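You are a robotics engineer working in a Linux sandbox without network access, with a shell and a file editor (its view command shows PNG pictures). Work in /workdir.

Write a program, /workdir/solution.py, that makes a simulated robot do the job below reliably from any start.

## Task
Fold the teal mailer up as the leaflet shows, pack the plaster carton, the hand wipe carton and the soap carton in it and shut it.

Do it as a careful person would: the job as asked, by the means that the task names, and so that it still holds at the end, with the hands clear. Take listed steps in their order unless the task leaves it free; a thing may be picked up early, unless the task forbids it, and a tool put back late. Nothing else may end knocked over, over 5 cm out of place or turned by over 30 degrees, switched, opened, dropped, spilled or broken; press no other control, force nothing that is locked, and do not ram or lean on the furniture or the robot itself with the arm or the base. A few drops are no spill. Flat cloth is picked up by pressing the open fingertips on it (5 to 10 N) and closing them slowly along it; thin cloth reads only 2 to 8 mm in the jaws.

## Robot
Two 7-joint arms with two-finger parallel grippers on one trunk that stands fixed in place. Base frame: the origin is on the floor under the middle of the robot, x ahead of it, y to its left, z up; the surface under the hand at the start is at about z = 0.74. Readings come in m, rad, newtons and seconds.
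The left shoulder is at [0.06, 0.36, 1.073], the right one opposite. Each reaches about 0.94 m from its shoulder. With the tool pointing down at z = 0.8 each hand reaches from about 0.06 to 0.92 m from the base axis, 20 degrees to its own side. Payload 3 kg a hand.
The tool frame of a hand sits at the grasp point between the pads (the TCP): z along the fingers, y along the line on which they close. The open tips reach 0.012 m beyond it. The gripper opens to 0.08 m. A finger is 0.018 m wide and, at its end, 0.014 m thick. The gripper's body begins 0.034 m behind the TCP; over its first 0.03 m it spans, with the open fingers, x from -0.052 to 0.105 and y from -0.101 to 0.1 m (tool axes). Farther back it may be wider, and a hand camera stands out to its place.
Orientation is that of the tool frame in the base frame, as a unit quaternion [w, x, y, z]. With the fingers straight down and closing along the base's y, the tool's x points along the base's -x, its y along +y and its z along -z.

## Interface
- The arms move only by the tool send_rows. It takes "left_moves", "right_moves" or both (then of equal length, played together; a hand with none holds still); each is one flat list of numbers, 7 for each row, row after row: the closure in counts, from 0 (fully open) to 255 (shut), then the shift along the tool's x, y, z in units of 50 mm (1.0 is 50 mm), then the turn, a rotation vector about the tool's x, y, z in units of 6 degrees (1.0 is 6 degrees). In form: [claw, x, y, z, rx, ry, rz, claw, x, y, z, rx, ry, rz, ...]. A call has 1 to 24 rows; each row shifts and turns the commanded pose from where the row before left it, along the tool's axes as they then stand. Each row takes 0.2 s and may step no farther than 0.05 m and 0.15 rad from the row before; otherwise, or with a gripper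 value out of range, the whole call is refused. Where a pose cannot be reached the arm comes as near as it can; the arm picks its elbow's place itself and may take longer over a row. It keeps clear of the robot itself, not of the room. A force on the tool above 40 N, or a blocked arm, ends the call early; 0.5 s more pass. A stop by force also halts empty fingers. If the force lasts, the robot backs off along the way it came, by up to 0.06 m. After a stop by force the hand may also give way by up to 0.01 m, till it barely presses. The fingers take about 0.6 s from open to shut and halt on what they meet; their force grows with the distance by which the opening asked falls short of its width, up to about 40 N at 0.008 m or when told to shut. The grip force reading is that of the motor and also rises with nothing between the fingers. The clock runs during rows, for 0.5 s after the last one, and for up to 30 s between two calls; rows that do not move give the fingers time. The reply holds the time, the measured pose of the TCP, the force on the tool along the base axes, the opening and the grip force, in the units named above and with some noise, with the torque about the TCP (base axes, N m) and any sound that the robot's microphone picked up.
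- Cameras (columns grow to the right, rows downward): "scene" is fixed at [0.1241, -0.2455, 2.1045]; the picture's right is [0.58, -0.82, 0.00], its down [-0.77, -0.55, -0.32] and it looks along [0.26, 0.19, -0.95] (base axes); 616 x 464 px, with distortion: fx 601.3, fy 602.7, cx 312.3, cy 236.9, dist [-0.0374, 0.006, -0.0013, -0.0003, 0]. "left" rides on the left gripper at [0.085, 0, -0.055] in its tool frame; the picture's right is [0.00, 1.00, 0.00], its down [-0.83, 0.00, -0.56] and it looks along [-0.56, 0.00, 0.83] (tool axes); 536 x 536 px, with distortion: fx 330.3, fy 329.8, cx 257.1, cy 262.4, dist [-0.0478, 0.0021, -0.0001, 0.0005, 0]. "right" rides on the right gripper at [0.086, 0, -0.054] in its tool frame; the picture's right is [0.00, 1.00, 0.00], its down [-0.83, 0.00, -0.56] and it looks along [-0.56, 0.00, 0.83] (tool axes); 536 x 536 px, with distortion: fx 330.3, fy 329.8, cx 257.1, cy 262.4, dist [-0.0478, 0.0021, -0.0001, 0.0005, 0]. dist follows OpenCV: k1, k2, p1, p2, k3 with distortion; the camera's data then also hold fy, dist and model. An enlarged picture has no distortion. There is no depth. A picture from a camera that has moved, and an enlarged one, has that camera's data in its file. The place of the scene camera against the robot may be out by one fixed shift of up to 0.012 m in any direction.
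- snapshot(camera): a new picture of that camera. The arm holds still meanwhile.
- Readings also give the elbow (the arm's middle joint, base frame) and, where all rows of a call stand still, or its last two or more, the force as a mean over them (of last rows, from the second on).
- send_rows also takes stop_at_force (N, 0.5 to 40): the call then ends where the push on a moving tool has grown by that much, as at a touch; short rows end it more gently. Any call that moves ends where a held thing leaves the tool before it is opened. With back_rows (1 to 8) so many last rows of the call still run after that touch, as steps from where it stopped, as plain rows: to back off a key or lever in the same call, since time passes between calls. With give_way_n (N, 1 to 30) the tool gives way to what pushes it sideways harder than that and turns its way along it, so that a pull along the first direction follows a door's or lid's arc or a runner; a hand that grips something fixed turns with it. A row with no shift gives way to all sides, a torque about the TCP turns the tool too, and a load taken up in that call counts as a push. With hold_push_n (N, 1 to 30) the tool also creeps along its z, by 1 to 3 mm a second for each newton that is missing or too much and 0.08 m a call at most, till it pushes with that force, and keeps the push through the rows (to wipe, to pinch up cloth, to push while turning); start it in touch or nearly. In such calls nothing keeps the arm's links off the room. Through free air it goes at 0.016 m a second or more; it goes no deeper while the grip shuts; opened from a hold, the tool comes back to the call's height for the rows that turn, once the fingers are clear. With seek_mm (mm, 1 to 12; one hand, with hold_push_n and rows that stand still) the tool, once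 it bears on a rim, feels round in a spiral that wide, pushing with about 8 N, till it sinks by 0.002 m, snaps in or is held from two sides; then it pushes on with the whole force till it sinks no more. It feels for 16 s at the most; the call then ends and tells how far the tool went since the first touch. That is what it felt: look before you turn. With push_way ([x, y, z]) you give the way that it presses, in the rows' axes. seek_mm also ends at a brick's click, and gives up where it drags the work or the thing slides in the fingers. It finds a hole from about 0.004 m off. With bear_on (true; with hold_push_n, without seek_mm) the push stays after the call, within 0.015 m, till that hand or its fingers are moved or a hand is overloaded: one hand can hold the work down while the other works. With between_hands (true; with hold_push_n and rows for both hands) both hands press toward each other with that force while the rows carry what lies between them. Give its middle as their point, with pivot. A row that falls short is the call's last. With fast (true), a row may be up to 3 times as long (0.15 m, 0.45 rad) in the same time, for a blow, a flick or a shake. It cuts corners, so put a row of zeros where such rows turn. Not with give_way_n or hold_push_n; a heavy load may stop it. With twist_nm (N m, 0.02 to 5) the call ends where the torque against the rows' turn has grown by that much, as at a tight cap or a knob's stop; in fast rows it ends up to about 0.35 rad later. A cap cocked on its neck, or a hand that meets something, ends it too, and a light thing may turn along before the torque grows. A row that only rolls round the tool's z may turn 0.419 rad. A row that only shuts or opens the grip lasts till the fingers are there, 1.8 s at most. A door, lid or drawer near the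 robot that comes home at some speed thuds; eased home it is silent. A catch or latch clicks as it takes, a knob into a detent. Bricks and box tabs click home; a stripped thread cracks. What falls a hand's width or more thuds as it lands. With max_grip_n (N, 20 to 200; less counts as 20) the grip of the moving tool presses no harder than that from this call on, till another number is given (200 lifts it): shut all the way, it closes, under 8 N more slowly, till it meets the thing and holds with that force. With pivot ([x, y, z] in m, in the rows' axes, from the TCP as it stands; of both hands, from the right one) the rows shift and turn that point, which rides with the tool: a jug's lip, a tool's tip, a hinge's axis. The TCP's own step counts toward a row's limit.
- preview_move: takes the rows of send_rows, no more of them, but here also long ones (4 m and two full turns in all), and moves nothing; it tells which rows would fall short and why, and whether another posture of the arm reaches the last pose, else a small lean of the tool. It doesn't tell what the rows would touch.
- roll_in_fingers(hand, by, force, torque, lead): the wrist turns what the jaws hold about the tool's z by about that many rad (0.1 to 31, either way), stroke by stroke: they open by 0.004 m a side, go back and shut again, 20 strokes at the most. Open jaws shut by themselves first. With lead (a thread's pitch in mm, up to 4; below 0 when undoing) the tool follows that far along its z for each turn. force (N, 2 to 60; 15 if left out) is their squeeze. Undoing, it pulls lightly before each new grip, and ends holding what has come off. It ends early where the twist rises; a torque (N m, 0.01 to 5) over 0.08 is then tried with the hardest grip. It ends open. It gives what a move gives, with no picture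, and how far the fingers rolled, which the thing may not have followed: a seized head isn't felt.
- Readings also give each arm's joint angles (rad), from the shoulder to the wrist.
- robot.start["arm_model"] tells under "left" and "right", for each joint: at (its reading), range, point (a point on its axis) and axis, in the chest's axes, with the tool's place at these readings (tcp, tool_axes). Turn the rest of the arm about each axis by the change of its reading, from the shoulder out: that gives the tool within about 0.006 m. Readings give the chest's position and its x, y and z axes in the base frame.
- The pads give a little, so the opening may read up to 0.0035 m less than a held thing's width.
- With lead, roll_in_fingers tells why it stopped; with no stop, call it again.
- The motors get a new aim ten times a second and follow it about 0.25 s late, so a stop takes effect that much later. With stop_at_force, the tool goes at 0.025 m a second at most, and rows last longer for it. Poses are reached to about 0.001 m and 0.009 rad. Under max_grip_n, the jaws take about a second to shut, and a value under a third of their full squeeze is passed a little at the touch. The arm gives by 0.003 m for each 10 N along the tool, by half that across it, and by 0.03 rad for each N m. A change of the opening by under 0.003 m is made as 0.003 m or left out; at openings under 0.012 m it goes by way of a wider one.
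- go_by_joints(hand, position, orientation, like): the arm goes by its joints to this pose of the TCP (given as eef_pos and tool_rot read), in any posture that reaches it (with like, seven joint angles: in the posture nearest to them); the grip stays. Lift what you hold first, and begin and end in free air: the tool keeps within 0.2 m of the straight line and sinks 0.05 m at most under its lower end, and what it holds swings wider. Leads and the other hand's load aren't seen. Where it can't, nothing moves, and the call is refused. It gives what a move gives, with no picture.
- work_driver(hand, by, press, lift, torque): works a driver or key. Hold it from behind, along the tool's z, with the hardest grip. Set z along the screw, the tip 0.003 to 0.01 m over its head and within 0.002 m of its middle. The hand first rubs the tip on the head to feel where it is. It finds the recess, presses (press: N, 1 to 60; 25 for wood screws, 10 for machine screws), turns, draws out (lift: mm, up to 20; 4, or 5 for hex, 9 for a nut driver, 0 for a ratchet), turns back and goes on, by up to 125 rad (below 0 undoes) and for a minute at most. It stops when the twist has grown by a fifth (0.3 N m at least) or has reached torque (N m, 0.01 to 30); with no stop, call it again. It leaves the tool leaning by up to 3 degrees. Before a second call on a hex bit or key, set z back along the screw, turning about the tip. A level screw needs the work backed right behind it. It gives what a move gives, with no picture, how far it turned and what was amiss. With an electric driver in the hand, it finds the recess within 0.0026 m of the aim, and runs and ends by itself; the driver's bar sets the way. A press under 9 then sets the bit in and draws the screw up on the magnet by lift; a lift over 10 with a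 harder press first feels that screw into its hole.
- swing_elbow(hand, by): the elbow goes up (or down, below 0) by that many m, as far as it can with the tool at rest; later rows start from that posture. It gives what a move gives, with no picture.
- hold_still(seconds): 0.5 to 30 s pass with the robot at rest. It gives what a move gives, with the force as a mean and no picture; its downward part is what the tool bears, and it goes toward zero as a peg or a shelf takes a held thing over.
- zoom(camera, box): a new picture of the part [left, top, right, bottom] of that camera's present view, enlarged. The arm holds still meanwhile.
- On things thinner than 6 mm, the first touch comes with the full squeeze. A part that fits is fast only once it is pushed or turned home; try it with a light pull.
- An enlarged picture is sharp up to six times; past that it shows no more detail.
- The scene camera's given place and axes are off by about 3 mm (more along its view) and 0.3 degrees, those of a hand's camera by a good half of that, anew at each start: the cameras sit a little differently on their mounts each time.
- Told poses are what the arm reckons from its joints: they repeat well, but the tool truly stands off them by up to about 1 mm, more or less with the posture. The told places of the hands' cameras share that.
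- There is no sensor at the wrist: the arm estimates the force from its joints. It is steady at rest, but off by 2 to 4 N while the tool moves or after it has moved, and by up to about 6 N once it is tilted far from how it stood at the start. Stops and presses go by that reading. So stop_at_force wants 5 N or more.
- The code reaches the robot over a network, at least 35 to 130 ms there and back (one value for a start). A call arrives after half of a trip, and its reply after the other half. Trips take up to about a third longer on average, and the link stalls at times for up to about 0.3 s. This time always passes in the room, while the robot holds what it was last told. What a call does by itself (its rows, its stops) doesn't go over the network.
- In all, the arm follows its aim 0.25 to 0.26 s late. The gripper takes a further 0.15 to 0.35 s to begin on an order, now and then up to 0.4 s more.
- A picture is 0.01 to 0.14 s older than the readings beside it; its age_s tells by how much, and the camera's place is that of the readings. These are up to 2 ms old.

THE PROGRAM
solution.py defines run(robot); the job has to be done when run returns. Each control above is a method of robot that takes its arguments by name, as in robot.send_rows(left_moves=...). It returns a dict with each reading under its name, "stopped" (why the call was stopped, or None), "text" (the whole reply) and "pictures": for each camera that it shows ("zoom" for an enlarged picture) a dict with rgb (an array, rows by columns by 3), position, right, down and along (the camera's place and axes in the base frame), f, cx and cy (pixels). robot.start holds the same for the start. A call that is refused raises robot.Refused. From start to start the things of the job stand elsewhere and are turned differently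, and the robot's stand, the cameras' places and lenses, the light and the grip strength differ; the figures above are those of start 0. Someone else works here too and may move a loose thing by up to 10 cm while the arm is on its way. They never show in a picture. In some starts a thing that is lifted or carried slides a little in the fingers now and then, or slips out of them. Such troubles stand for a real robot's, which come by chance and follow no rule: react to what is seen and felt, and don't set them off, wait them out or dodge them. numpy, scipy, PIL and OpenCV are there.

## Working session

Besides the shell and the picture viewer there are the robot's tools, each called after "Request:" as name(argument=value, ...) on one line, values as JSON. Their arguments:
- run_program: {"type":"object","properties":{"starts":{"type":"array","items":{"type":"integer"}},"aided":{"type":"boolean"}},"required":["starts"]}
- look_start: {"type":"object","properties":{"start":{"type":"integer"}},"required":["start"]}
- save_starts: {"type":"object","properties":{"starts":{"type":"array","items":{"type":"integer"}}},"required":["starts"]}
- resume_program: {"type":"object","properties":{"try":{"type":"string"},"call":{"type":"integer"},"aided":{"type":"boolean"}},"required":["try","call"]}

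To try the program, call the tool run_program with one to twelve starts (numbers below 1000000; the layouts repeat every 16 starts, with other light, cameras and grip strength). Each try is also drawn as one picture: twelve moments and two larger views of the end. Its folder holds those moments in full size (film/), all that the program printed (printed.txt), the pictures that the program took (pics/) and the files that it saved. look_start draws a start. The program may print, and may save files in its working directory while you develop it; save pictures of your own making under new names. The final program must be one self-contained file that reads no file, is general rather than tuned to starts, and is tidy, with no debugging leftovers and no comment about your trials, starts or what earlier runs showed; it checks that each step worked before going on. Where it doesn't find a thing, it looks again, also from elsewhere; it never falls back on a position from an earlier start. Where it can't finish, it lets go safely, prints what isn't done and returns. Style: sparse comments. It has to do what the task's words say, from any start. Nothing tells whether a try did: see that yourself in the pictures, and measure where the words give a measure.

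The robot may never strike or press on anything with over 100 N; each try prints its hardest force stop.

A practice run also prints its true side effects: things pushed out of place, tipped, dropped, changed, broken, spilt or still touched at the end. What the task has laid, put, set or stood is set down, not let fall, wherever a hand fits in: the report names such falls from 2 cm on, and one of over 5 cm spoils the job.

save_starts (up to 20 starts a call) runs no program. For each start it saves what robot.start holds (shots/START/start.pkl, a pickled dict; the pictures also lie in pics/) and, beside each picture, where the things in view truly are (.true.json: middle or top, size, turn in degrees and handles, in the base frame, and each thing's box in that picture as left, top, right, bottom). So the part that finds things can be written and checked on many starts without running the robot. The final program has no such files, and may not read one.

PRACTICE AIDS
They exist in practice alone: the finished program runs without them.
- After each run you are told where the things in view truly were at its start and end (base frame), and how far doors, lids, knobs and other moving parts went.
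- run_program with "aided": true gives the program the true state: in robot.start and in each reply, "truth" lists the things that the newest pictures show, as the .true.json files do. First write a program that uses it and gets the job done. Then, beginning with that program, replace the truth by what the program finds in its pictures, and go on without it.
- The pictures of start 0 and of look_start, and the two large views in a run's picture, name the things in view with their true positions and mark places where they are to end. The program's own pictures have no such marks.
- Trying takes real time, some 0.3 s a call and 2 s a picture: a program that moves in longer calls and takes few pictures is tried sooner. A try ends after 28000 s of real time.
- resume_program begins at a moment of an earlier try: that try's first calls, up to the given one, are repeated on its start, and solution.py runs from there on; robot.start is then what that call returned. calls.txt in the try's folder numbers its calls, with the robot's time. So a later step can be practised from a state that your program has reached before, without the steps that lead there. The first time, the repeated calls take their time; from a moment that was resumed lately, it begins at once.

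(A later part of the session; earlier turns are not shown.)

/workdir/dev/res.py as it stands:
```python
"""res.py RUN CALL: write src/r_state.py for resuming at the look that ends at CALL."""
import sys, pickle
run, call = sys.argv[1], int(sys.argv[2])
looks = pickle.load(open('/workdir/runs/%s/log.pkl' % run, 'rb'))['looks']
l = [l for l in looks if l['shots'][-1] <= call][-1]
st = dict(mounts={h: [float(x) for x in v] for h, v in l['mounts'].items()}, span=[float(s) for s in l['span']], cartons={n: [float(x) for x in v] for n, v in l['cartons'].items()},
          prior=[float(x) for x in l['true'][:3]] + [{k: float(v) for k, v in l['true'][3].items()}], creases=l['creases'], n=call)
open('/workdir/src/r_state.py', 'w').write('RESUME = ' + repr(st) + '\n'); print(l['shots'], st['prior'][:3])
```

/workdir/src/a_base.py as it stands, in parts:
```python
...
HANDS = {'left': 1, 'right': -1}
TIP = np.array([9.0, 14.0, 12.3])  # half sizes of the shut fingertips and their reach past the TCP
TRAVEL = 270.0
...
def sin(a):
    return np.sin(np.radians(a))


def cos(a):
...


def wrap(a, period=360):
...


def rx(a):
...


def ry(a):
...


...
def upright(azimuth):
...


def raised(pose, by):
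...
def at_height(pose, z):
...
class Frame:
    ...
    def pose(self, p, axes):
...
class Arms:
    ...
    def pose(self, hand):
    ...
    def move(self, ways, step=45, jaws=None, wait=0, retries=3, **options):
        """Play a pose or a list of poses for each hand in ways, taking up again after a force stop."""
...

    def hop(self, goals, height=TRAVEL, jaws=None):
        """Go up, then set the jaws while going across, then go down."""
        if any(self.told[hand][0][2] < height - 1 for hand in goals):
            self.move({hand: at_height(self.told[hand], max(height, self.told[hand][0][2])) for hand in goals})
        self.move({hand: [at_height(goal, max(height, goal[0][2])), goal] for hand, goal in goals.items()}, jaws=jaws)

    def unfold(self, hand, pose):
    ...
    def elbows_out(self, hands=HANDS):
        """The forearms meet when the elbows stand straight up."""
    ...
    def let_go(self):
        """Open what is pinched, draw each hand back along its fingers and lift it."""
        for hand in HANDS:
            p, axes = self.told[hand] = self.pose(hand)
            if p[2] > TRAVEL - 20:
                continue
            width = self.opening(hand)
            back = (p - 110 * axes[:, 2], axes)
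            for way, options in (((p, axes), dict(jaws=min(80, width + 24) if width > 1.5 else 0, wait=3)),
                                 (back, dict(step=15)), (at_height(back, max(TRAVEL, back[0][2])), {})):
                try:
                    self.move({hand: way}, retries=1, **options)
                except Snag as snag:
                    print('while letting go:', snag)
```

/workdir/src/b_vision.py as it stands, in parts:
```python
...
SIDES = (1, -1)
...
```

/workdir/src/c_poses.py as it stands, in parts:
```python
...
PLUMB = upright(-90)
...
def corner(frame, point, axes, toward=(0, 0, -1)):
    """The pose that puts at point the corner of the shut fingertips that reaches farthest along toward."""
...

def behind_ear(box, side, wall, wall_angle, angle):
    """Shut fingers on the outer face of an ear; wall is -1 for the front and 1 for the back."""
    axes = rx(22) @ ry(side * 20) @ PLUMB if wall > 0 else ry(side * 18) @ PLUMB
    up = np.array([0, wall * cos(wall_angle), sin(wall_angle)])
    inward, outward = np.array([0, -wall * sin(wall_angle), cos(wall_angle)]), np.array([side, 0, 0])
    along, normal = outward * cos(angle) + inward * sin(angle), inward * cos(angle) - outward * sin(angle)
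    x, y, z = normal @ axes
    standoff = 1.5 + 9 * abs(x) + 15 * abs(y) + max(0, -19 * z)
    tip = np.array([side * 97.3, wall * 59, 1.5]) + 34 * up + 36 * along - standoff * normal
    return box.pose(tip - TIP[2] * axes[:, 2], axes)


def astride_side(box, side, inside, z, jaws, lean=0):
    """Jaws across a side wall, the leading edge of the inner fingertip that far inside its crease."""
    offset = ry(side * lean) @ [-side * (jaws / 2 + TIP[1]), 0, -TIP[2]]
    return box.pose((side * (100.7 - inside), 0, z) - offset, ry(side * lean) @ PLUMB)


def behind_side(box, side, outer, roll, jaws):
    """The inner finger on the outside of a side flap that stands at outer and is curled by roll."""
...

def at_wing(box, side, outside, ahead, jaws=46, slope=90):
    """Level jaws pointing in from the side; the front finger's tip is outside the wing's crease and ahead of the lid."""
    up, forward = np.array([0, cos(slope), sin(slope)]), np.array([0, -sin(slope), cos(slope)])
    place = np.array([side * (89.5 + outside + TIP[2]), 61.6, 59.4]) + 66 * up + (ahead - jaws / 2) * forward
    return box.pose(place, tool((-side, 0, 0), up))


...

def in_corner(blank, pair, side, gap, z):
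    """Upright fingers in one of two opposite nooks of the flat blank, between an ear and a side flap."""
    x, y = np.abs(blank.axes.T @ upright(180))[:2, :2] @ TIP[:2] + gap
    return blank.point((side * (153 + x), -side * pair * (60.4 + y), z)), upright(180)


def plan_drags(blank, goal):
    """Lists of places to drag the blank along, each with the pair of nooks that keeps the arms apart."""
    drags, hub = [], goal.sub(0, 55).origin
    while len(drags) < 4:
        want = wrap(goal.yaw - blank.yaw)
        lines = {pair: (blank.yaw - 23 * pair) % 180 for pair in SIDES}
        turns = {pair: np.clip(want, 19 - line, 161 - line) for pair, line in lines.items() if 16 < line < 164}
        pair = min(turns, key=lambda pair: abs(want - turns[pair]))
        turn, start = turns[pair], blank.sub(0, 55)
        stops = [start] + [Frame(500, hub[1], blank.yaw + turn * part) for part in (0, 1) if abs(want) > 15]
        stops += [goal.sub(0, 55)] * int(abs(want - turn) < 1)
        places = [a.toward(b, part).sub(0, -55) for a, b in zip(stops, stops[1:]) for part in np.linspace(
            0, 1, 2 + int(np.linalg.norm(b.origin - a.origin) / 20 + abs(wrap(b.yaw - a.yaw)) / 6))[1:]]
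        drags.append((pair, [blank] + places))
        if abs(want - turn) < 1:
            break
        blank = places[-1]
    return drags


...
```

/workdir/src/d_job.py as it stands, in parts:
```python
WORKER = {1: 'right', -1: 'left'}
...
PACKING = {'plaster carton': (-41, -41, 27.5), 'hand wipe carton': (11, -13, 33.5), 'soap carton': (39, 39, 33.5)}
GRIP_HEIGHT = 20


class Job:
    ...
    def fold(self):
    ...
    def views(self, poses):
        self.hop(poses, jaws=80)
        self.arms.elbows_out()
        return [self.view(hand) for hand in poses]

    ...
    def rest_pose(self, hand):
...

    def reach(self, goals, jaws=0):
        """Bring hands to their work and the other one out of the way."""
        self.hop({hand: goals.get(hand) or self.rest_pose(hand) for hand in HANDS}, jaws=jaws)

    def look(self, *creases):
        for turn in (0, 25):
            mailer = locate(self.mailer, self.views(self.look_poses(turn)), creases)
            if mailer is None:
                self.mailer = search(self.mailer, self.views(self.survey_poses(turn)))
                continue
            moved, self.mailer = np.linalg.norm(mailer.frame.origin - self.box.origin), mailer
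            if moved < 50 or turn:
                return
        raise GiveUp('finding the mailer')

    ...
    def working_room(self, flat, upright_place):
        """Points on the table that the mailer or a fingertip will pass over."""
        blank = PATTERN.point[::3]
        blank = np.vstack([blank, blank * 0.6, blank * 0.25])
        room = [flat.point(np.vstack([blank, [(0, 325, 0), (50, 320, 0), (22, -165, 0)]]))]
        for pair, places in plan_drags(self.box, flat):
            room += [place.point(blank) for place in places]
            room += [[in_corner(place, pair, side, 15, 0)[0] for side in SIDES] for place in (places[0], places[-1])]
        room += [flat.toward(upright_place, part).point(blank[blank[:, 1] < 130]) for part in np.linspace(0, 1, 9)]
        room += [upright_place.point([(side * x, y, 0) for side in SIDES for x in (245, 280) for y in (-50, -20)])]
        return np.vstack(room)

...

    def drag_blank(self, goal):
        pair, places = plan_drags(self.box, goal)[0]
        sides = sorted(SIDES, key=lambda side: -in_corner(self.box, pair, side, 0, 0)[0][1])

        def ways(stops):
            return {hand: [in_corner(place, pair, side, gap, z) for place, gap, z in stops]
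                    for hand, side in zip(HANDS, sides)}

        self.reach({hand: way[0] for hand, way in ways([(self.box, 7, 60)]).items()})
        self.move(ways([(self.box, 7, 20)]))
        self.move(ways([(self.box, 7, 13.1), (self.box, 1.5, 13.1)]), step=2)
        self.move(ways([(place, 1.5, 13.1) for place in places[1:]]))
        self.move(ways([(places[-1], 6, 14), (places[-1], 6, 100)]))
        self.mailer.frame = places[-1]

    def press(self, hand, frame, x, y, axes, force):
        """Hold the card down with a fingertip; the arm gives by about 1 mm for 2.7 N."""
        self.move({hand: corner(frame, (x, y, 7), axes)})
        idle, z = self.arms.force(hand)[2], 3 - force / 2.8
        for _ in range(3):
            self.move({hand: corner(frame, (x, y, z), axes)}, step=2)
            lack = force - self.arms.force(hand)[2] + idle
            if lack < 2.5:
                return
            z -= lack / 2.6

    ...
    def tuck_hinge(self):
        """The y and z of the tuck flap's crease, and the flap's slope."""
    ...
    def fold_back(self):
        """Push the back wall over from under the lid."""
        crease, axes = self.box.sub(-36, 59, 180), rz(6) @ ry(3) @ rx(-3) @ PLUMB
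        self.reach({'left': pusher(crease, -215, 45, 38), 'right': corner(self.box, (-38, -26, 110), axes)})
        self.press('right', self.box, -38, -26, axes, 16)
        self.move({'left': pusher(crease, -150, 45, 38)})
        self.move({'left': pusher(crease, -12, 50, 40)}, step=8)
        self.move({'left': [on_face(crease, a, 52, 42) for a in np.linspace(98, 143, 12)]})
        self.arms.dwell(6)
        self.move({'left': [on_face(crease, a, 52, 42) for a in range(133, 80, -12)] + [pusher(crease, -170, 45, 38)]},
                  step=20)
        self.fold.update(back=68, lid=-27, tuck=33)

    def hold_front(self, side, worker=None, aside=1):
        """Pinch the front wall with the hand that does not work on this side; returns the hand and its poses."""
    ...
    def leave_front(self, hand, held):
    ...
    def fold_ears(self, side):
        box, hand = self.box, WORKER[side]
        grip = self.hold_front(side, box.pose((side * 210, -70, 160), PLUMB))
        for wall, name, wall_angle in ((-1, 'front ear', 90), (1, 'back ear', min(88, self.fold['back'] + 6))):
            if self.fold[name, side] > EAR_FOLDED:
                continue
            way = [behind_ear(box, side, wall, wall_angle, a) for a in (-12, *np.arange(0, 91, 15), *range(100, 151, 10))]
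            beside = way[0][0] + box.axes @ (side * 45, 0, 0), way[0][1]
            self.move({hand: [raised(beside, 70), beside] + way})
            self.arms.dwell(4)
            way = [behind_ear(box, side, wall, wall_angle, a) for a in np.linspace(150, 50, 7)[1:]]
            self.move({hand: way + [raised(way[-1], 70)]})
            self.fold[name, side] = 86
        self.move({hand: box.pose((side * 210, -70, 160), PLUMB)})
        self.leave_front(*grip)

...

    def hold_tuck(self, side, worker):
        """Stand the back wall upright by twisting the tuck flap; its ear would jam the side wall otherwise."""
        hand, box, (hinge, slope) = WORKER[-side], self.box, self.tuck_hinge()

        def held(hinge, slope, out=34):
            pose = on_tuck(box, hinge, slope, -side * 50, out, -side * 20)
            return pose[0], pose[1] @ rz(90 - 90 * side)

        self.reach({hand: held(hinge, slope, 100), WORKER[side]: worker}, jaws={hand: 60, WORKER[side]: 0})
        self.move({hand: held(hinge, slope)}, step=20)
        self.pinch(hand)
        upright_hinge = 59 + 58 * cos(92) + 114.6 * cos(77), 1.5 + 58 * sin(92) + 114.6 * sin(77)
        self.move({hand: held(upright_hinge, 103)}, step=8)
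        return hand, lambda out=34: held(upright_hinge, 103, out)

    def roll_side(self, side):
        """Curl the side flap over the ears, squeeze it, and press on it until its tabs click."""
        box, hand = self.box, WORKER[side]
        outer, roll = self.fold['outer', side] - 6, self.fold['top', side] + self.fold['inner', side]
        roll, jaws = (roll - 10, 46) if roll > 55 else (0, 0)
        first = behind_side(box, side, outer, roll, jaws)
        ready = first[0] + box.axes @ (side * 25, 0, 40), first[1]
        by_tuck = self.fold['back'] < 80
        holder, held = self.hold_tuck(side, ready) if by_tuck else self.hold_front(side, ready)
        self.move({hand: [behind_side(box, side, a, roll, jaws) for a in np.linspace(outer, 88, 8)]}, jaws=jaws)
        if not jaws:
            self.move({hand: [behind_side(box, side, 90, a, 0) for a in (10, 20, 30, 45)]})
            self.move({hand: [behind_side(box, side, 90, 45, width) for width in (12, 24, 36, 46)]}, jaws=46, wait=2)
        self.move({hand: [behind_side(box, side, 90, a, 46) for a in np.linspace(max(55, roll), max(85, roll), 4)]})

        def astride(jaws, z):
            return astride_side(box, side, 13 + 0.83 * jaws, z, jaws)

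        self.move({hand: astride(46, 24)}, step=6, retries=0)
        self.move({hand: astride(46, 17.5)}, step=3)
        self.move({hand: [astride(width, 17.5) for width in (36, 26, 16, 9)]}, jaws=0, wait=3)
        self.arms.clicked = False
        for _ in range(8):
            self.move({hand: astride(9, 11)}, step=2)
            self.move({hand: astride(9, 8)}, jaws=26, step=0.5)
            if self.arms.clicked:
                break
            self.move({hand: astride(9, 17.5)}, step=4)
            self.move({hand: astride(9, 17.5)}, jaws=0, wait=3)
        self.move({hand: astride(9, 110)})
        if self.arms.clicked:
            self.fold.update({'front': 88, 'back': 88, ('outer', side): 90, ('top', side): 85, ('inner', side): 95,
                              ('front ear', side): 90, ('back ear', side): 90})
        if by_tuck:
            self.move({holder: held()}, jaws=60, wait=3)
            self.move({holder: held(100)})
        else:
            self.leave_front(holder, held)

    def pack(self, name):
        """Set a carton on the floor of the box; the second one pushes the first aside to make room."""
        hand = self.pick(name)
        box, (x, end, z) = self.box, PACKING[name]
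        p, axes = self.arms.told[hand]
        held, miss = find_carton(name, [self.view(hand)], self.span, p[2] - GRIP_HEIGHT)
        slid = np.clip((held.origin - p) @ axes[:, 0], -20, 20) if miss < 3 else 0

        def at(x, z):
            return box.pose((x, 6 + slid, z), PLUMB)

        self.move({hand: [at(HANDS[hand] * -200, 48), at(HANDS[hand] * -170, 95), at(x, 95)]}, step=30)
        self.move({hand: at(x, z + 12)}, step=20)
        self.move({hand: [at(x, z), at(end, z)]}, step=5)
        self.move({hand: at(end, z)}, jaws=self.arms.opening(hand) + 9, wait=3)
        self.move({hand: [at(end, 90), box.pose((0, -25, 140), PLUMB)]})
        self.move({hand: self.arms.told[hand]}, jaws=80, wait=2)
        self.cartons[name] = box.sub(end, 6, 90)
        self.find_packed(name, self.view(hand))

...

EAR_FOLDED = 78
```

```bash
cd /workdir && python3 - <<'EOF'
def sub(path, *pairs):
    s = open(path).read()
    for a, b in zip(pairs[::2], pairs[1::2]):
        assert s.count(a) == 1, (path, a, s.count(a)); s = s.replace(a, b)
    open(path, 'w').write(s)
def between(path, a, b, new):
    s = open(path).read(); i = s.index(a); j = s.index(b, i); open(path, 'w').write(s[:i] + new + s[j:])
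open('dev/ed.py', 'w').write('''def sub(path, *pairs):
    path = '/workdir/src/' + path; s = open(path).read()
    for a, b in zip(pairs[::2], pairs[1::2]):
        assert s.count(a) == 1, (path, a, s.count(a)); s = s.replace(a, b)
    open(path, 'w').write(s)
def between(path, a, b, new):
    path = '/workdir/src/' + path; s = open(path).read(); i = s.index(a); j = s.index(b, i) if b else len(s); open(path, 'w').write(s[:i] + new + s[j:])
''')
between('src/c_poses.py', 'def behind_ear', 'def astride_side', '''def behind_ear(box, side, wall, wall_angle, angle):
    """Shut fingers on the outer face of an ear; wall is -1 for the front and 1 for the back, under the wing."""
    early = np.interp(angle, [30, 110], [1, 0]) * (wall > 0)
    axes = rx(22 + 8 * early) @ ry(side * (20 + 8 * early)) @ PLUMB if wall > 0 else ry(side * 18) @ PLUMB
    wall_angle += 6 * np.clip(angle / 30, 0, 1) * (wall_angle < 82)
    up = np.array([0, wall * cos(wall_angle), sin(wall_angle)])
    inward, outward = np.array([0, -wall * sin(wall_angle), cos(wall_angle)]), np.array([side, 0, 0])
    along, normal = outward * cos(angle) + inward * sin(angle), inward * cos(angle) - outward * sin(angle)
    x, y, z = normal @ axes
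    standoff = 1.5 + 9 * abs(x) + 15 * abs(y) + max(0, -19 * z)
    tip = np.array([side * 97.3, wall * 59, 1.5]) + 34 * up + (36 + 6 * early) * along - standoff * normal
    return box.pose(tip - TIP[2] * axes[:, 2], axes)


''')
between('src/c_poses.py', 'def in_corner', 'def plan_drags', '''def in_nook(blank, pair, side, gap, z, turn=45):
    """Upright fingers, corner first, in one of two opposite nooks of the flat blank between an ear and a side flap."""
    x, y = np.array([153, 56.5]) + TIP[:2].sum() * cos(45) + gap
    return blank.pose((side * x, -side * pair * y, z), upright(turn))


''')
sub('src/c_poses.py', 'def at_wing(', '''def behind_tuck(box, side, y, z=180):
    """Shut fingers, leaning away from the side that is worked on, with the front of their tips at y."""
    return corner(box, (-side * 25, y, z), ry(-side * 28) @ upright(90 + 90 * side), (0, -1, -1))


def at_wing(''')
sub('src/a_base.py', "            p, axes = self.told[hand] = self.pose(hand)\n", "            p, axes = self.told[hand]\n",
    '''        self.move({hand: [at_height(goal, max(height, goal[0][2])), goal] for hand, goal in goals.items()}, jaws=jaws)
''', '''        for hand in goals:
            if np.linalg.norm(self.told[hand][0] - self.pose(hand)[0]) > 2.5:
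                self.told[hand] = self.pose(hand)
        self.move({hand: [at_height(goal, max(TRAVEL, goal[0][2])), goal] for hand, goal in goals.items()}, jaws=jaws)
''', "def hop(self, goals, height=TRAVEL, jaws=None)", "def hop(self, goals, jaws=None)",
    '''        if any(self.told[hand][0][2] < height - 1 for hand in goals):
            self.move({hand: at_height(self.told[hand], max(height, self.told[hand][0][2])) for hand in goals})''',
    '''        if any(self.told[hand][0][2] < TRAVEL - 1 for hand in goals):
            self.move({hand: at_height(self.told[hand], max(TRAVEL, self.told[hand][0][2])) for hand in goals})''')
between('src/d_job.py', '    def reach(', '    def look(', '''    def reach(self, goals, jaws=0):
        """Bring hands to their work and the other one out of the way; if the arms meet, part them first."""
        goals = {hand: goals.get(hand) or self.rest_pose(hand) for hand in HANDS}
        try:
            self.hop(goals, jaws)
        except Snag:
            self.hop({hand: self.rest_pose(hand) for hand in HANDS})
            self.arms.elbows_out()
            self.hop(goals, jaws)
        self.arms.elbows_out()

''')
sub('src/d_job.py', '''        self.hop(poses, jaws=80)
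        self.arms.elbows_out()
''', '''        self.reach(poses, jaws=80)
''', "in_corner(place, pair, side, 15, 0)[0]", "in_nook(place, pair, side, 15, 0)[0]", "np.linspace(98, 143, 12)", "np.linspace(98, 139, 12)",
    "(1, 'back ear', min(88, self.fold['back'] + 6))", "(1, 'back ear', self.fold['back'] - 3)",
    '''            way = [behind_ear(box, side, wall, wall_angle, a) for a in (-12, *np.arange(0, 91, 15), *range(100, 151, 10))]''',
    '''            way = [behind_ear(box, side, wall, wall_angle, a) for a in (-12, *range(0, 91, 15), *range(100, 151, 10))]''')
between('src/d_job.py', '    def drag_blank(', '    def press(', '''    def drag_blank(self, goal):
        """Carry the flat blank between a fingertip of each hand, just clear of the table."""
        pair, places = plan_drags(self.box, goal)[0]
        sides = dict(zip(HANDS, sorted(SIDES, key=lambda side: -in_nook(self.box, pair, side, 0, 0)[0][1])))
        yaw = self.box.yaw + sum(wrap(b.yaw - a.yaw) for a, b in zip(places, places[1:])) / 2
        turns = {hand: 45 + 90 * round((azimuth - yaw - 45) / 90) for hand, azimuth in zip(HANDS, (135, 205))}
        lift = dict.fromkeys(HANDS, 13.5)

        def ways(*stops):
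            return {hand: [in_nook(place, pair, sides[hand], gap, lift[hand] + z, turns[hand])
                           for place, gap, z in stops] for hand in HANDS}

        self.reach({hand: way[0] for hand, way in ways((self.box, 8, 50)).items()})
        self.move(ways((self.box, 8, 7)))
        self.move(ways((self.box, 8, 0), (self.box, 5, 0)), step=2)
        for hand in HANDS:
            lift[hand] += 13.5 - self.arms.pose(hand)[0][2]
        self.move(ways((self.box, 2, 0), *[(place, 2, 0) for place in places]))
        self.move(ways((places[-1], 7, 1), (places[-1], 7, 90)))
        self.mailer.frame = places[-1]

''')
between('src/d_job.py', '    def hold_tuck(', '    def pack(', '''    def roll_side(self, side):
        """Curl the side flap over the ears, squeeze it, and press on it until its tabs click."""
        box, hand = self.box, WORKER[side]
        outer, roll = self.fold['outer', side] - 6, self.fold['top', side] + self.fold['inner', side]
        roll, jaws = (roll - 10, 46) if roll > 55 else (0, 0)
        first = behind_side(box, side, outer, roll, jaws)
        holder, held = self.hold_front(side, (first[0] + box.axes @ (side * 25, 0, 40), first[1]))
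        self.move({hand: [behind_side(box, side, a, roll, jaws) for a in np.linspace(outer, 88, 8)]}, jaws=jaws)
        if not jaws:
            self.move({hand: [behind_side(box, side, 90, a, 0) for a in (10, 20, 30, 45)]})
            self.move({hand: [behind_side(box, side, 90, 45, width) for width in (12, 24, 36, 46)]}, jaws=46, wait=2)
        self.move({hand: [behind_side(box, side, 90, a, 46) for a in np.linspace(max(55, roll), max(85, roll), 4)]})

        def astride(jaws, z):
            return astride_side(box, side, 13 + 0.83 * jaws, z, jaws)

        self.move({hand: astride(46, 24)}, step=6, retries=0)
        propped = self.fold['back'] < 84
        if propped:
            # The ear of a leaning back wall sticks up and would jam the flap.
            self.move({hand: [astride(width, 21) for width in (46, 36)]}, jaws=36, step=3)
            self.leave_front(holder, held)
            self.move({holder: [behind_tuck(box, side, -60, 250), behind_tuck(box, side, 200, 250),
                                behind_tuck(box, side, 200)]}, jaws=0)
            self.move({holder: behind_tuck(box, side, 62)}, step=15)
        self.move({hand: astride(36, 17.5)}, jaws=36, step=3)
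        self.move({hand: [astride(width, 17.5) for width in (26, 16, 9)]}, jaws=0, wait=3)
        self.arms.clicked = False
        for cycle in range(8):
            if cycle:
                self.move({hand: astride(9, 17.5)}, step=4)
                self.move({hand: astride(9, 17.5)}, jaws=0, wait=3)
            self.move({hand: astride(9, 11)}, step=2)
            self.move({hand: astride(9, 8)}, jaws=26, step=0.5)
            if self.arms.clicked:
                self.fold.update({'front': 88, 'back': 88, ('outer', side): 90, ('top', side): 85, ('inner', side): 95,
                                  ('front ear', side): 90, ('back ear', side): 90})
                break
        else:
            self.move({hand: astride(46, 21)}, jaws=60, step=3)
        self.move({hand: raised(self.arms.told[hand], 100)})
        if propped:
            self.move({holder: [behind_tuck(box, side, 170), behind_tuck(box, side, 170, 250)]}, step=25)
        else:
            self.leave_front(holder, held)

''')
sub('src/d_job.py', "\n\nEAR_FOLDED = 78\n", "", "GRIP_HEIGHT = 20\n", "GRIP_HEIGHT = 20\nEAR_FOLDED = 76\n")
EOF
tail -c 200 src/d_job.py; python3 dev/res.py 071_start13 185; src/mk.sh a_base.py b_vision.py c_poses.py d_job.py r_state.py z_dev.py; python3 dev/dry2.py 13 2>&1 | grep -i -E "roll_side|error|Trace" | cut -c1-200 | head -40
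```

```text
da: self.carry(place, 0.35), ('lid', 'tuck'))
        self.folded('tipping the lid forward', 'lid', 15, self.tip_lid, 'tuck')
        self.folded('shutting the lid', 'lid', 84, self.shut_lid, 'tuck')
[184, 185] [527.5, -30.15, -90.0]
t261 roll_side:1048 rpalm/ri=-1.7@6
t262 roll_side:1052 rpalm/ri=-6.2@2
t271 roll_side:1057 rpalm/ri=-8.9@1 rbody/ri=2.0@1
t272 roll_side:1058 rpalm/ri=-13.9@2 rbody/ri=0.1@0
t274 roll_side:1064 rpalm/ri=-19.5@3 rbody/ri=-6.4@3 rpalm/rbe2=1.9@3
t275 roll_side:1065 rpalm/ri=-21.9@5 rbody/ri=-9.4@5 rpalm/rbe2=0.8@5 rpalm/rfe2=2.4@5 rbox/rbe=2.5@5
t320 roll_side:1048 lpalm/li=-1.7@6
t321 roll_side:1057 lpalm/li=-8.9@2 lbody/li=2.0@2
t323 roll_side:1058 lpalm/li=-13.9@2 lbody/li=0.1@0
t324 roll_side:1064 lpalm/li=-19.5@3 lbody/li=-6.4@3
t326 roll_side:1065 lpalm/li=-21.9@5 lbody/li=-9.4@5
```

```bash
cd /workdir && python3 - <<'EOF'
import sys; sys.path.insert(0, 'dev')
from ed import *
between('c_poses.py', 'def behind_tuck(', 'def at_wing(', '''def behind_tuck(box, side, y, z):
    """Shut fingers, leaning away from the side that is worked on, with the front of their tips at y, z."""
    return corner(box, (-side * 25, y, z), ry(-side * 28) @ upright(90 + 90 * side), (0, -1, -1))


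''')
between('d_job.py', "            self.leave_front(holder, held)\n            self.move({holder: [behind_tuck(box, side, -60", "        self.move({hand: astride(36, 17.5)}, jaws", '''            self.leave_front(holder, held)
            self.prop_lid(side)
''')
sub('d_job.py', "    def roll_side(self, side):", '''    def prop_lid(self, side):
        """Push the tuck flap forward until the lid and the back wall stand upright."""
        hand, ((y, z), slope) = WORKER[-side], self.tuck_hinge()
        y, z = y + 28 * cos(slope), z + 28 * sin(slope)
        self.move({hand: [behind_tuck(self.box, side, *spot) for spot in ((-60, 250), (y + 40, 250), (y + 40, z))]},
                  jaws=0)
        self.move({hand: [behind_tuck(self.box, side, *spot) for spot in ((y, z), (y / 2 + 30, z / 3 + 132), (52, 190))]},
                  step=15)

    def roll_side(self, side):''', "behind_tuck(box, side, 170), behind_tuck(box, side, 170, 250)", "behind_tuck(box, side, 120, 205), behind_tuck(box, side, 150, 270)")
EOF
src/mk.sh a_base.py b_vision.py c_poses.py d_job.py r_state.py z_dev.py; python3 dev/dry2.py 13 2>&1 | grep -i -E "prop_lid|error|Trace" | cut -c1-200 | head
```

```text
(no output)
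```

Request:
resume_program(try="071_start13", call=185, aided=true)

```text
start 13: the program ran to its end; ended at 413 s after 53 calls; force stops 3, the hardest at 53 N; side effects: none; picture: runs/073_start13/film.png
truly, at the start (base frame, m): teal mailer middle [0.502, -0.188, 0.741], turned -4.0 degrees; plaster carton middle [0.44, -0.409, 0.748], turned 51.0 degrees; teal mailer inside top [0.502, -0.184, 0.743], turned -4.0 degrees; hand wipe carton middle [0.551, -0.38, 0.748], turned -34.0 degrees; soap carton middle [0.475, 0.255, 0.748], turned -96.0 degrees; teal mailer front wall middle [0.496, -0.276, 0.741], turned to 0.0 degrees (shut 90.0, open 0.0); teal mailer tuck flap middle [0.519, 0.068, 0.741], turned to -0.0 degrees (shut 90.0, open 0.0); teal mailer left front ear middle [0.373, -0.267, 0.741], turned to -0.0 degrees (shut 90.0, open 0.0); teal mailer lid middle [0.513, -0.014, 0.741], turned to -0.0 degrees (shut 90.0, open 0.0); teal mailer left lid wing middle [0.403, -0.006, 0.741], turned to 0.0 degrees (shut 90.0, open 0.0); teal mailer right front ear middle [0.619, -0.283, 0.741], turned to -0.0 degrees (shut 90.0, open 0.0); teal mailer back wall middle [0.508, -0.1, 0.741], turned to -0.0 degrees (shut 90.0, open 0.0); teal mailer right lid wing middle [0.624, -0.02, 0.741], turned to 0.0 degrees (shut 90.0, open 0.0); teal mailer left back ear middle [0.384, -0.094, 0.741], turned to 0.0 degrees (shut 90.0, open 0.0); teal mailer left outer wall middle [0.372, -0.18, 0.741], turned to -0.0 degrees (shut 90.0, open 0.0); teal mailer left wall top middle [0.34, -0.178, 0.741], turned to -0.0 degrees (shut 90.0, open 0.0)
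truly, at the end (base frame, m): teal mailer middle [0.531, -0.013, 0.741], turned -91.0 degrees; plaster carton middle [0.44, -0.409, 0.748], turned 51.0 degrees; teal mailer inside top [0.535, -0.014, 0.743], turned -91.0 degrees; hand wipe carton middle [0.551, -0.38, 0.748], turned -34.0 degrees; soap carton middle [0.588, 0.292, 0.748], turned 0.0 degrees; teal mailer tuck flap middle [0.699, -0.017, 0.9], turned to 35.6 degrees (shut 90.0, open 0.0); teal mailer right lid wing middle [0.651, -0.127, 0.836], turned to 0.1 degrees (shut 90.0, open 0.0); teal mailer right inner wall middle [0.528, -0.14, 0.814], turned to 53.0 degrees (shut 90.0, open 0.0); teal mailer left lid wing middle [0.653, 0.095, 0.839], turned to 10.4 degrees (shut 90.0, open 0.0); teal mailer lid middle [0.653, -0.016, 0.835], turned to -24.1 degrees (shut 90.0, open 0.0); teal mailer right wall top middle [0.528, -0.155, 0.787], turned to 23.7 degrees (shut 90.0, open 0.0); teal mailer right back ear middle [0.574, -0.117, 0.777], turned to 77.8 degrees (shut 90.0, open 0.0); teal mailer right front ear middle [0.492, -0.112, 0.772], turned to 85.9 degrees (shut 90.0, open 0.0); teal mailer left back ear middle [0.578, 0.087, 0.777], turned to 81.5 degrees (shut 90.0, open 0.0); teal mailer right outer wall middle [0.528, -0.134, 0.763], turned to 46.8 degrees (shut 90.0, open 0.0); teal mailer left front ear middle [0.496, 0.087, 0.772], turned to 85.3 degrees (shut 90.0, open 0.0)
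truly, parts that move: teal mailer front wall turns from 90 (shut) to 0 (open) degrees: 0 at the start, 0 to 142 on the way, 83.5 at the end; teal mailer tuck flap turns from 90 (shut) to 0 (open) degrees: -0 at the start, -0 to 119 on the way, 35.6 at the end; teal mailer left front ear turns from 90 (shut) to 0 (open) degrees: -0 at the start, -15.1 to 149 on the way, 85.3 at the end; teal mailer lid turns from 90 (shut) to 0 (open) degrees: -0 at the start, -51 to 5.7 on the way, -24.1 at the end; teal mailer left lid wing turns from 90 (shut) to 0 (open) degrees: 0 at the start, 0 to 10.4 on the way, 10.4 at the end; teal mailer right front ear turns from 90 (shut) to 0 (open) degrees: -0 at the start, -15.1 to 149.9 on the way, 85.9 at the end; teal mailer back wall turns from 90 (shut) to 0 (open) degrees: -0 at the start, -0.3 to 134.6 on the way, 68 at the end; teal mailer right lid wing turns from 90 (shut) to 0 (open) degrees: 0 at the start, 0 to 0.1 on the way, 0.1 at the end
locking the right side wall: stopped in row 7 (right hand): the force on the tool passed its limit at 46 N (the readings are from after the stop); the commanded pose is now the measured one
locking the right side wall: stopped in row 5 (right hand): the force on the tool passed its limit at 53 N (the readings are from after the stop); the commanded pose is now the measured one
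locking the right side wall: stopped in row 5 (right hand): the force on the tool passed its limit at 51 N (the readings are from after the stop); the commanded pose is now the measured one
GAVE UP GiveUp('locking the right side wall')
```

```bash
cd /workdir && cut -c1-170 runs/073_start13/moves.txt | head -32; grep -n "def roll" -A32 dev/ops3.py | cut -c1-220 | head -70
```

```text
186 t328 views:679 l[-152   18  329] e0.7 F[1 0 1] o80 r[124  19 330] e0.8 F[ 0 -1 -1] o80 lw=10 T=36 L=-24 rt=2 rbe=80 lbe=82 rfe=86 lfe=86 ro=38 M[0 0] 0 t0
189 t332 hold_front:989 l[-49 -73 110] e1.0 F[0 0 1] o36 r[246   0  98] e0.7 F[ 1 -1 -1] o0 F=84 B=67 M[0 0] 0 t0
190 t334 hold_front:991 l[-49 -64  41] e1.5 F[0 0 3] o36 r[247   0  98] e0.2 F[ 1 -1 -2] o0  M[0 0] 0 t0
191 t335 hold_front:992 l[-49 -64  41] e0.9 F[0 0 2] o2 r[247   0  98] e0.2 F[ 1 -1 -2] o0  M[0 0] 0 t0
192 t336 hold_front:993 l[-49 -58  41] e1.9 F[ 2 -2  6] o2 r[247   0  98] e0.3 F[ 1 -1 -2] o0 F=90 M[0 1] 0 t0
193 t339 roll_side:1051 l[-49 -58  41] e1.9 F[ 1 -1  6] o2 r[123   0 114] e0.4 F[ 2 -1 -2] o0 ri=4 rt=5 ro=84 rbe=87 rfe=89 M[0 1] 0 t0
194 t340 roll_side:1053 l[-50 -58  41] e1.7 F[-1 -1  5] o2 r[ 79   0 108] e0.9 F[1 0 0] o0 ri=13 rt=34 ro=90 rbe=95 M[-1  1] 0 t0
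195 t342 roll_side:1054 l[-50 -58  41] e1.7 F[-2  0  6] o2 r[101   0 107] e0.4 F[-2  0  1] o46 rt=39 rbe=93 M[-1  1] 0 t0
196 t343 roll_side:1055 l[-50 -58  41] e1.8 F[-2 -1  6] o2 r[87  0 78] e0.5 F[ 0 -1  2] o46 rt=46 ri=45 rbe=98 M[-1  1] 0 t0
197 t345 roll_side:1060 l[-49 -58  41] e2.2 F[0 0 1] o2 r[81  2 58] e22.4 F[-2  0  4] o46 ri=95 rt=22 rbe=90 M[0 2] 0 t0 STOP stopped in row 7 (right hand): the force on 
198 t347 let_go:217 l[-49 -58  41] e0.2 F[1 0 1] o27 r[81  3 58] e0.5 F[-1 -3  5] o46 F=85 M[0 2] 0 t0
199 t349 let_go:217 l[-87 -59 144] e1.0 F[ 0  0 -1] o27 r[81  3 57] e0.7 F[ 0 -2  5] o46 ro=89 M[0 2] 1 t0
200 t350 let_go:217 l[-87 -59 270] e0.5 F[1 2 0] o27 r[82  3 57] e1.1 F[-1 -1  5] o46  M[0 2] 1 t0
201 t353 let_go:217 r[82  3 58] e0.8 F[-1 -1  0] o70 ri=86 rt=28 rbe=89 M[-2  2] 0 t0
202 t355 let_go:217 r[ 86   1 166] e2.1 F[-1  0 -1] o70 ri=53 rt=24 rbe=80 rfe=86 ro=50 M[-14   2] -1 t0
203 t356 let_go:217 r[ 84   2 268] e2.9 F[ 0  1 -3] o70  M[-14   2] -1 t0
204 t359 views:679 l[-152   17  329] e1.1 F[ 0 -1  0] o80 r[123  18 330] e0.8 F[-1  0 -1] o80  M[-14   2] -1 t0
207 t362 hold_front:989 l[-50 -74 111] e1.2 F[-1  1  2] o36 r[188   0 134] e1.3 F[ 0  0 -1] o0  M[0 0] -0 t0
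208 t364 hold_front:991 l[-50 -65  41] e1.5 F[1 0 3] o36 r[188   0 133] e0.6 F[ 1 -1 -1] o0  M[0 0] -0 t0
209 t366 hold_front:992 l[-50 -65  41] e1.5 F[1 0 3] o2 r[188   0 133] e0.5 F[ 1 -1 -1] o0 F=83 M[ 0 -1] 0 t0
210 t367 hold_front:993 l[-50 -59  42] e2.1 F[ 1 -1  5] o3 r[188   0 133] e0.7 F[ 1 -1 -1] o0 F=90 M[ 0 -1] 0 t0
211 t369 roll_side:1051 l[-51 -60  42] e2.2 F[ 0 -1  5] o2 r[95  0 94] e1.2 F[0 0 0] o46 ri=64 rt=28 ro=69 rfe=88 M[ 0 -1] 0 t0
212 t370 roll_side:1055 l[-51 -59  42] e2.1 F[-1 -2  6] o2 r[88  0 78] e1.1 F[0 0 0] o46 ri=75 rt=33 rfe=87 ro=50 M[ 0 -1] 0 t0
213 t372 roll_side:1060 l[-51 -59  41] e2.1 F[0 0 4] o3 r[88  1 74] e37.9 F[ 1 -1  3] o46 ri=77 rt=36 ro=47 rbe=76 M[-1  0] 0 t0 STOP stopped in row 5 (right hand): the f
214 t374 let_go:217 l[-51 -59  41] e0.2 F[0 0 0] o27 r[88  1 74] e0.1 F[ 2 -1  4] o46 F=84 M[-1  0] 0 t0
215 t376 let_go:217 l[-88 -60 145] e0.9 F[0 1 0] o27 r[88  1 74] e0.1 F[ 2 -1  4] o46  M[-1  0] 0 t0
216 t377 let_go:217 l[-88 -60 270] e1.0 F[-1  2 -2] o27 r[88  1 74] e0.1 F[ 2 -1  5] o46  M[-1  0] 0 t0
217 t380 let_go:217 r[89  1 74] e0.5 F[1 0 0] o70 ri=73 ro=40 rt=32 M[-1  0] 0 t0
218 t382 let_go:217 r[ 85   0 183] e1.7 F[ 0  0 -2] o70 ri=53 rt=24 ro=47 M[-1  0] 0 t0
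219 t383 let_go:217 r[ 86   0 269] e1.9 F[ 0  0 -2] o70  M[-2  0] 0 t0
220 t386 views:679 l[-179   11  330] e1.6 F[ 1 -1  0] o80 r[ 99  17 328] e2.5 F[ 0  0 -2] o80  M[-2  0] 0 t0
223 t390 hold_front:989 l[-50 -74 111] e1.8 F[1 2 2] o36 r[193   0 130] e0.7 F[ 0 -1 -2] o0  M[0 0] 0 t0
129:    def roll(f, o): return lead(F, s, 3 + 49 * sd(f), 61 + 49 * cd(f), np.interp(f, [0, 45], [20, 0]), o)
130-    b.go(**{h: [roll(f, 0) for f in (10, 20, 30, 45)]}); stat(b, F, 45, [h])
131-    b.go(**{h: [roll(45, o) for o in (12, 24, 36, 46)]}, claw=jaw(46), wait=2)
132-    b.go(**{h: [roll(f, 46) for f in (55, 65, 75, 85)]}); stat(b, F, 85, [h])
133-    for z in (56, 44, 22):
134-        b.go(**{h: lead(F, s, 52, z, 0, 46)}, step=0.004, tries=0); stat(b, F, z, [h])
135-        if b.last['stopped'] or b.force(h)[2] > 25: return
136-    for o in (34, 24, 16):
137-        b.go(**{h: lead(F, s, o + 14 - 2 - (o - 10) * 0.17, 22, 0, o)}, claw=jaw(o), wait=1); stat(b, F, o, [h])
138-    b.go(**{h: lead(F, s, 22.4, 22, 0, 10)}, claw=255, wait=3); stat(b, F, 'shut', [h])
139-    b.go(**{h: lead(F, s, 28.4, 22, 0, 22)}, claw=jaw(22), wait=3); stat(b, F, 'open', [h])
140-    b.go(**{h: lead(F, s, 28.4, 110, 0, 22)}); stat(b, F, 'away')
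141-def tuckpose(F, x, y, z, d, lean, r=34):
142-    """Pinch on the tuck whose hinge is at y, z and which points d above the table."""
143-    R = rx(d - 90) @ ry(lean) @ tool((0, 0, -1), (np.sign(x), 0, 0))
144-    return F.p(x, y + r * cd(d), z + r * sd(d)), F.R @ R
145-def take_tuck(b, F, H, x, lean):
146-    B, Ld, T = now(b, 'back wall', 67), now(b, 'lid', -27), now(b, 'tuck flap', 33); print(B, Ld, T)
147-    def at(B, e, d, dz=0, r=34): return tuckpose(F, x, 59 + 58 * cd(B) + 114.6 * cd(e), 1.5 + 58 * sd(B) + 114.6 * sd(e) + dz, d, lean, r)
148-    hop(b, H, at(B, B + Ld, B + Ld + T, r=100), claw=jaw(60)); b.go(**{H: at(B, B + Ld, B + Ld + T)}, step=0.02)
149-    b.go(**{H: at(B, B + Ld, B + Ld + T)}, claw=255, wait=3); stat(b, F, 'tuck')
150-    A = np.linspace([B, B + Ld, B + Ld + T, 0], [92, 77, 103, 4], 9)
151-    b.go(**{H: [at(*a) for a in A]}); f0 = b.force(H)[2]; dz = 4
152-    for _ in range(6):
153-        miss = 8 - (b.force(H)[2] - f0)
154-        if miss < 1.5: break
155-        dz -= miss / 2.6; b.go(**{H: at(92, 77, 103, dz)}, step=0.002)
156-    stat(b, F, 'pressed')
```

```bash
cd /workdir; for r in 061 060 059 058 057 056 055; do d=$(ls -d runs/${r}_*); echo "== $d $(grep -c . $d/printed.txt) $(grep -c -i click $d/printed.txt)"; done; ls dev/e2*
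```

```text
== runs/061_start13 23 1
== runs/060_start13 32 0
== runs/059_start13 38 0
== runs/058_start13 10 1
== runs/057_start13 11 0
== runs/056_start13 14 0
== runs/055_start13 14 0
dev/e2.py
dev/e20.py
dev/e21.py
dev/e22.py
dev/e23.py
dev/e24.py
dev/e25.py
dev/e26.py
dev/e27.py
dev/e28.py
```

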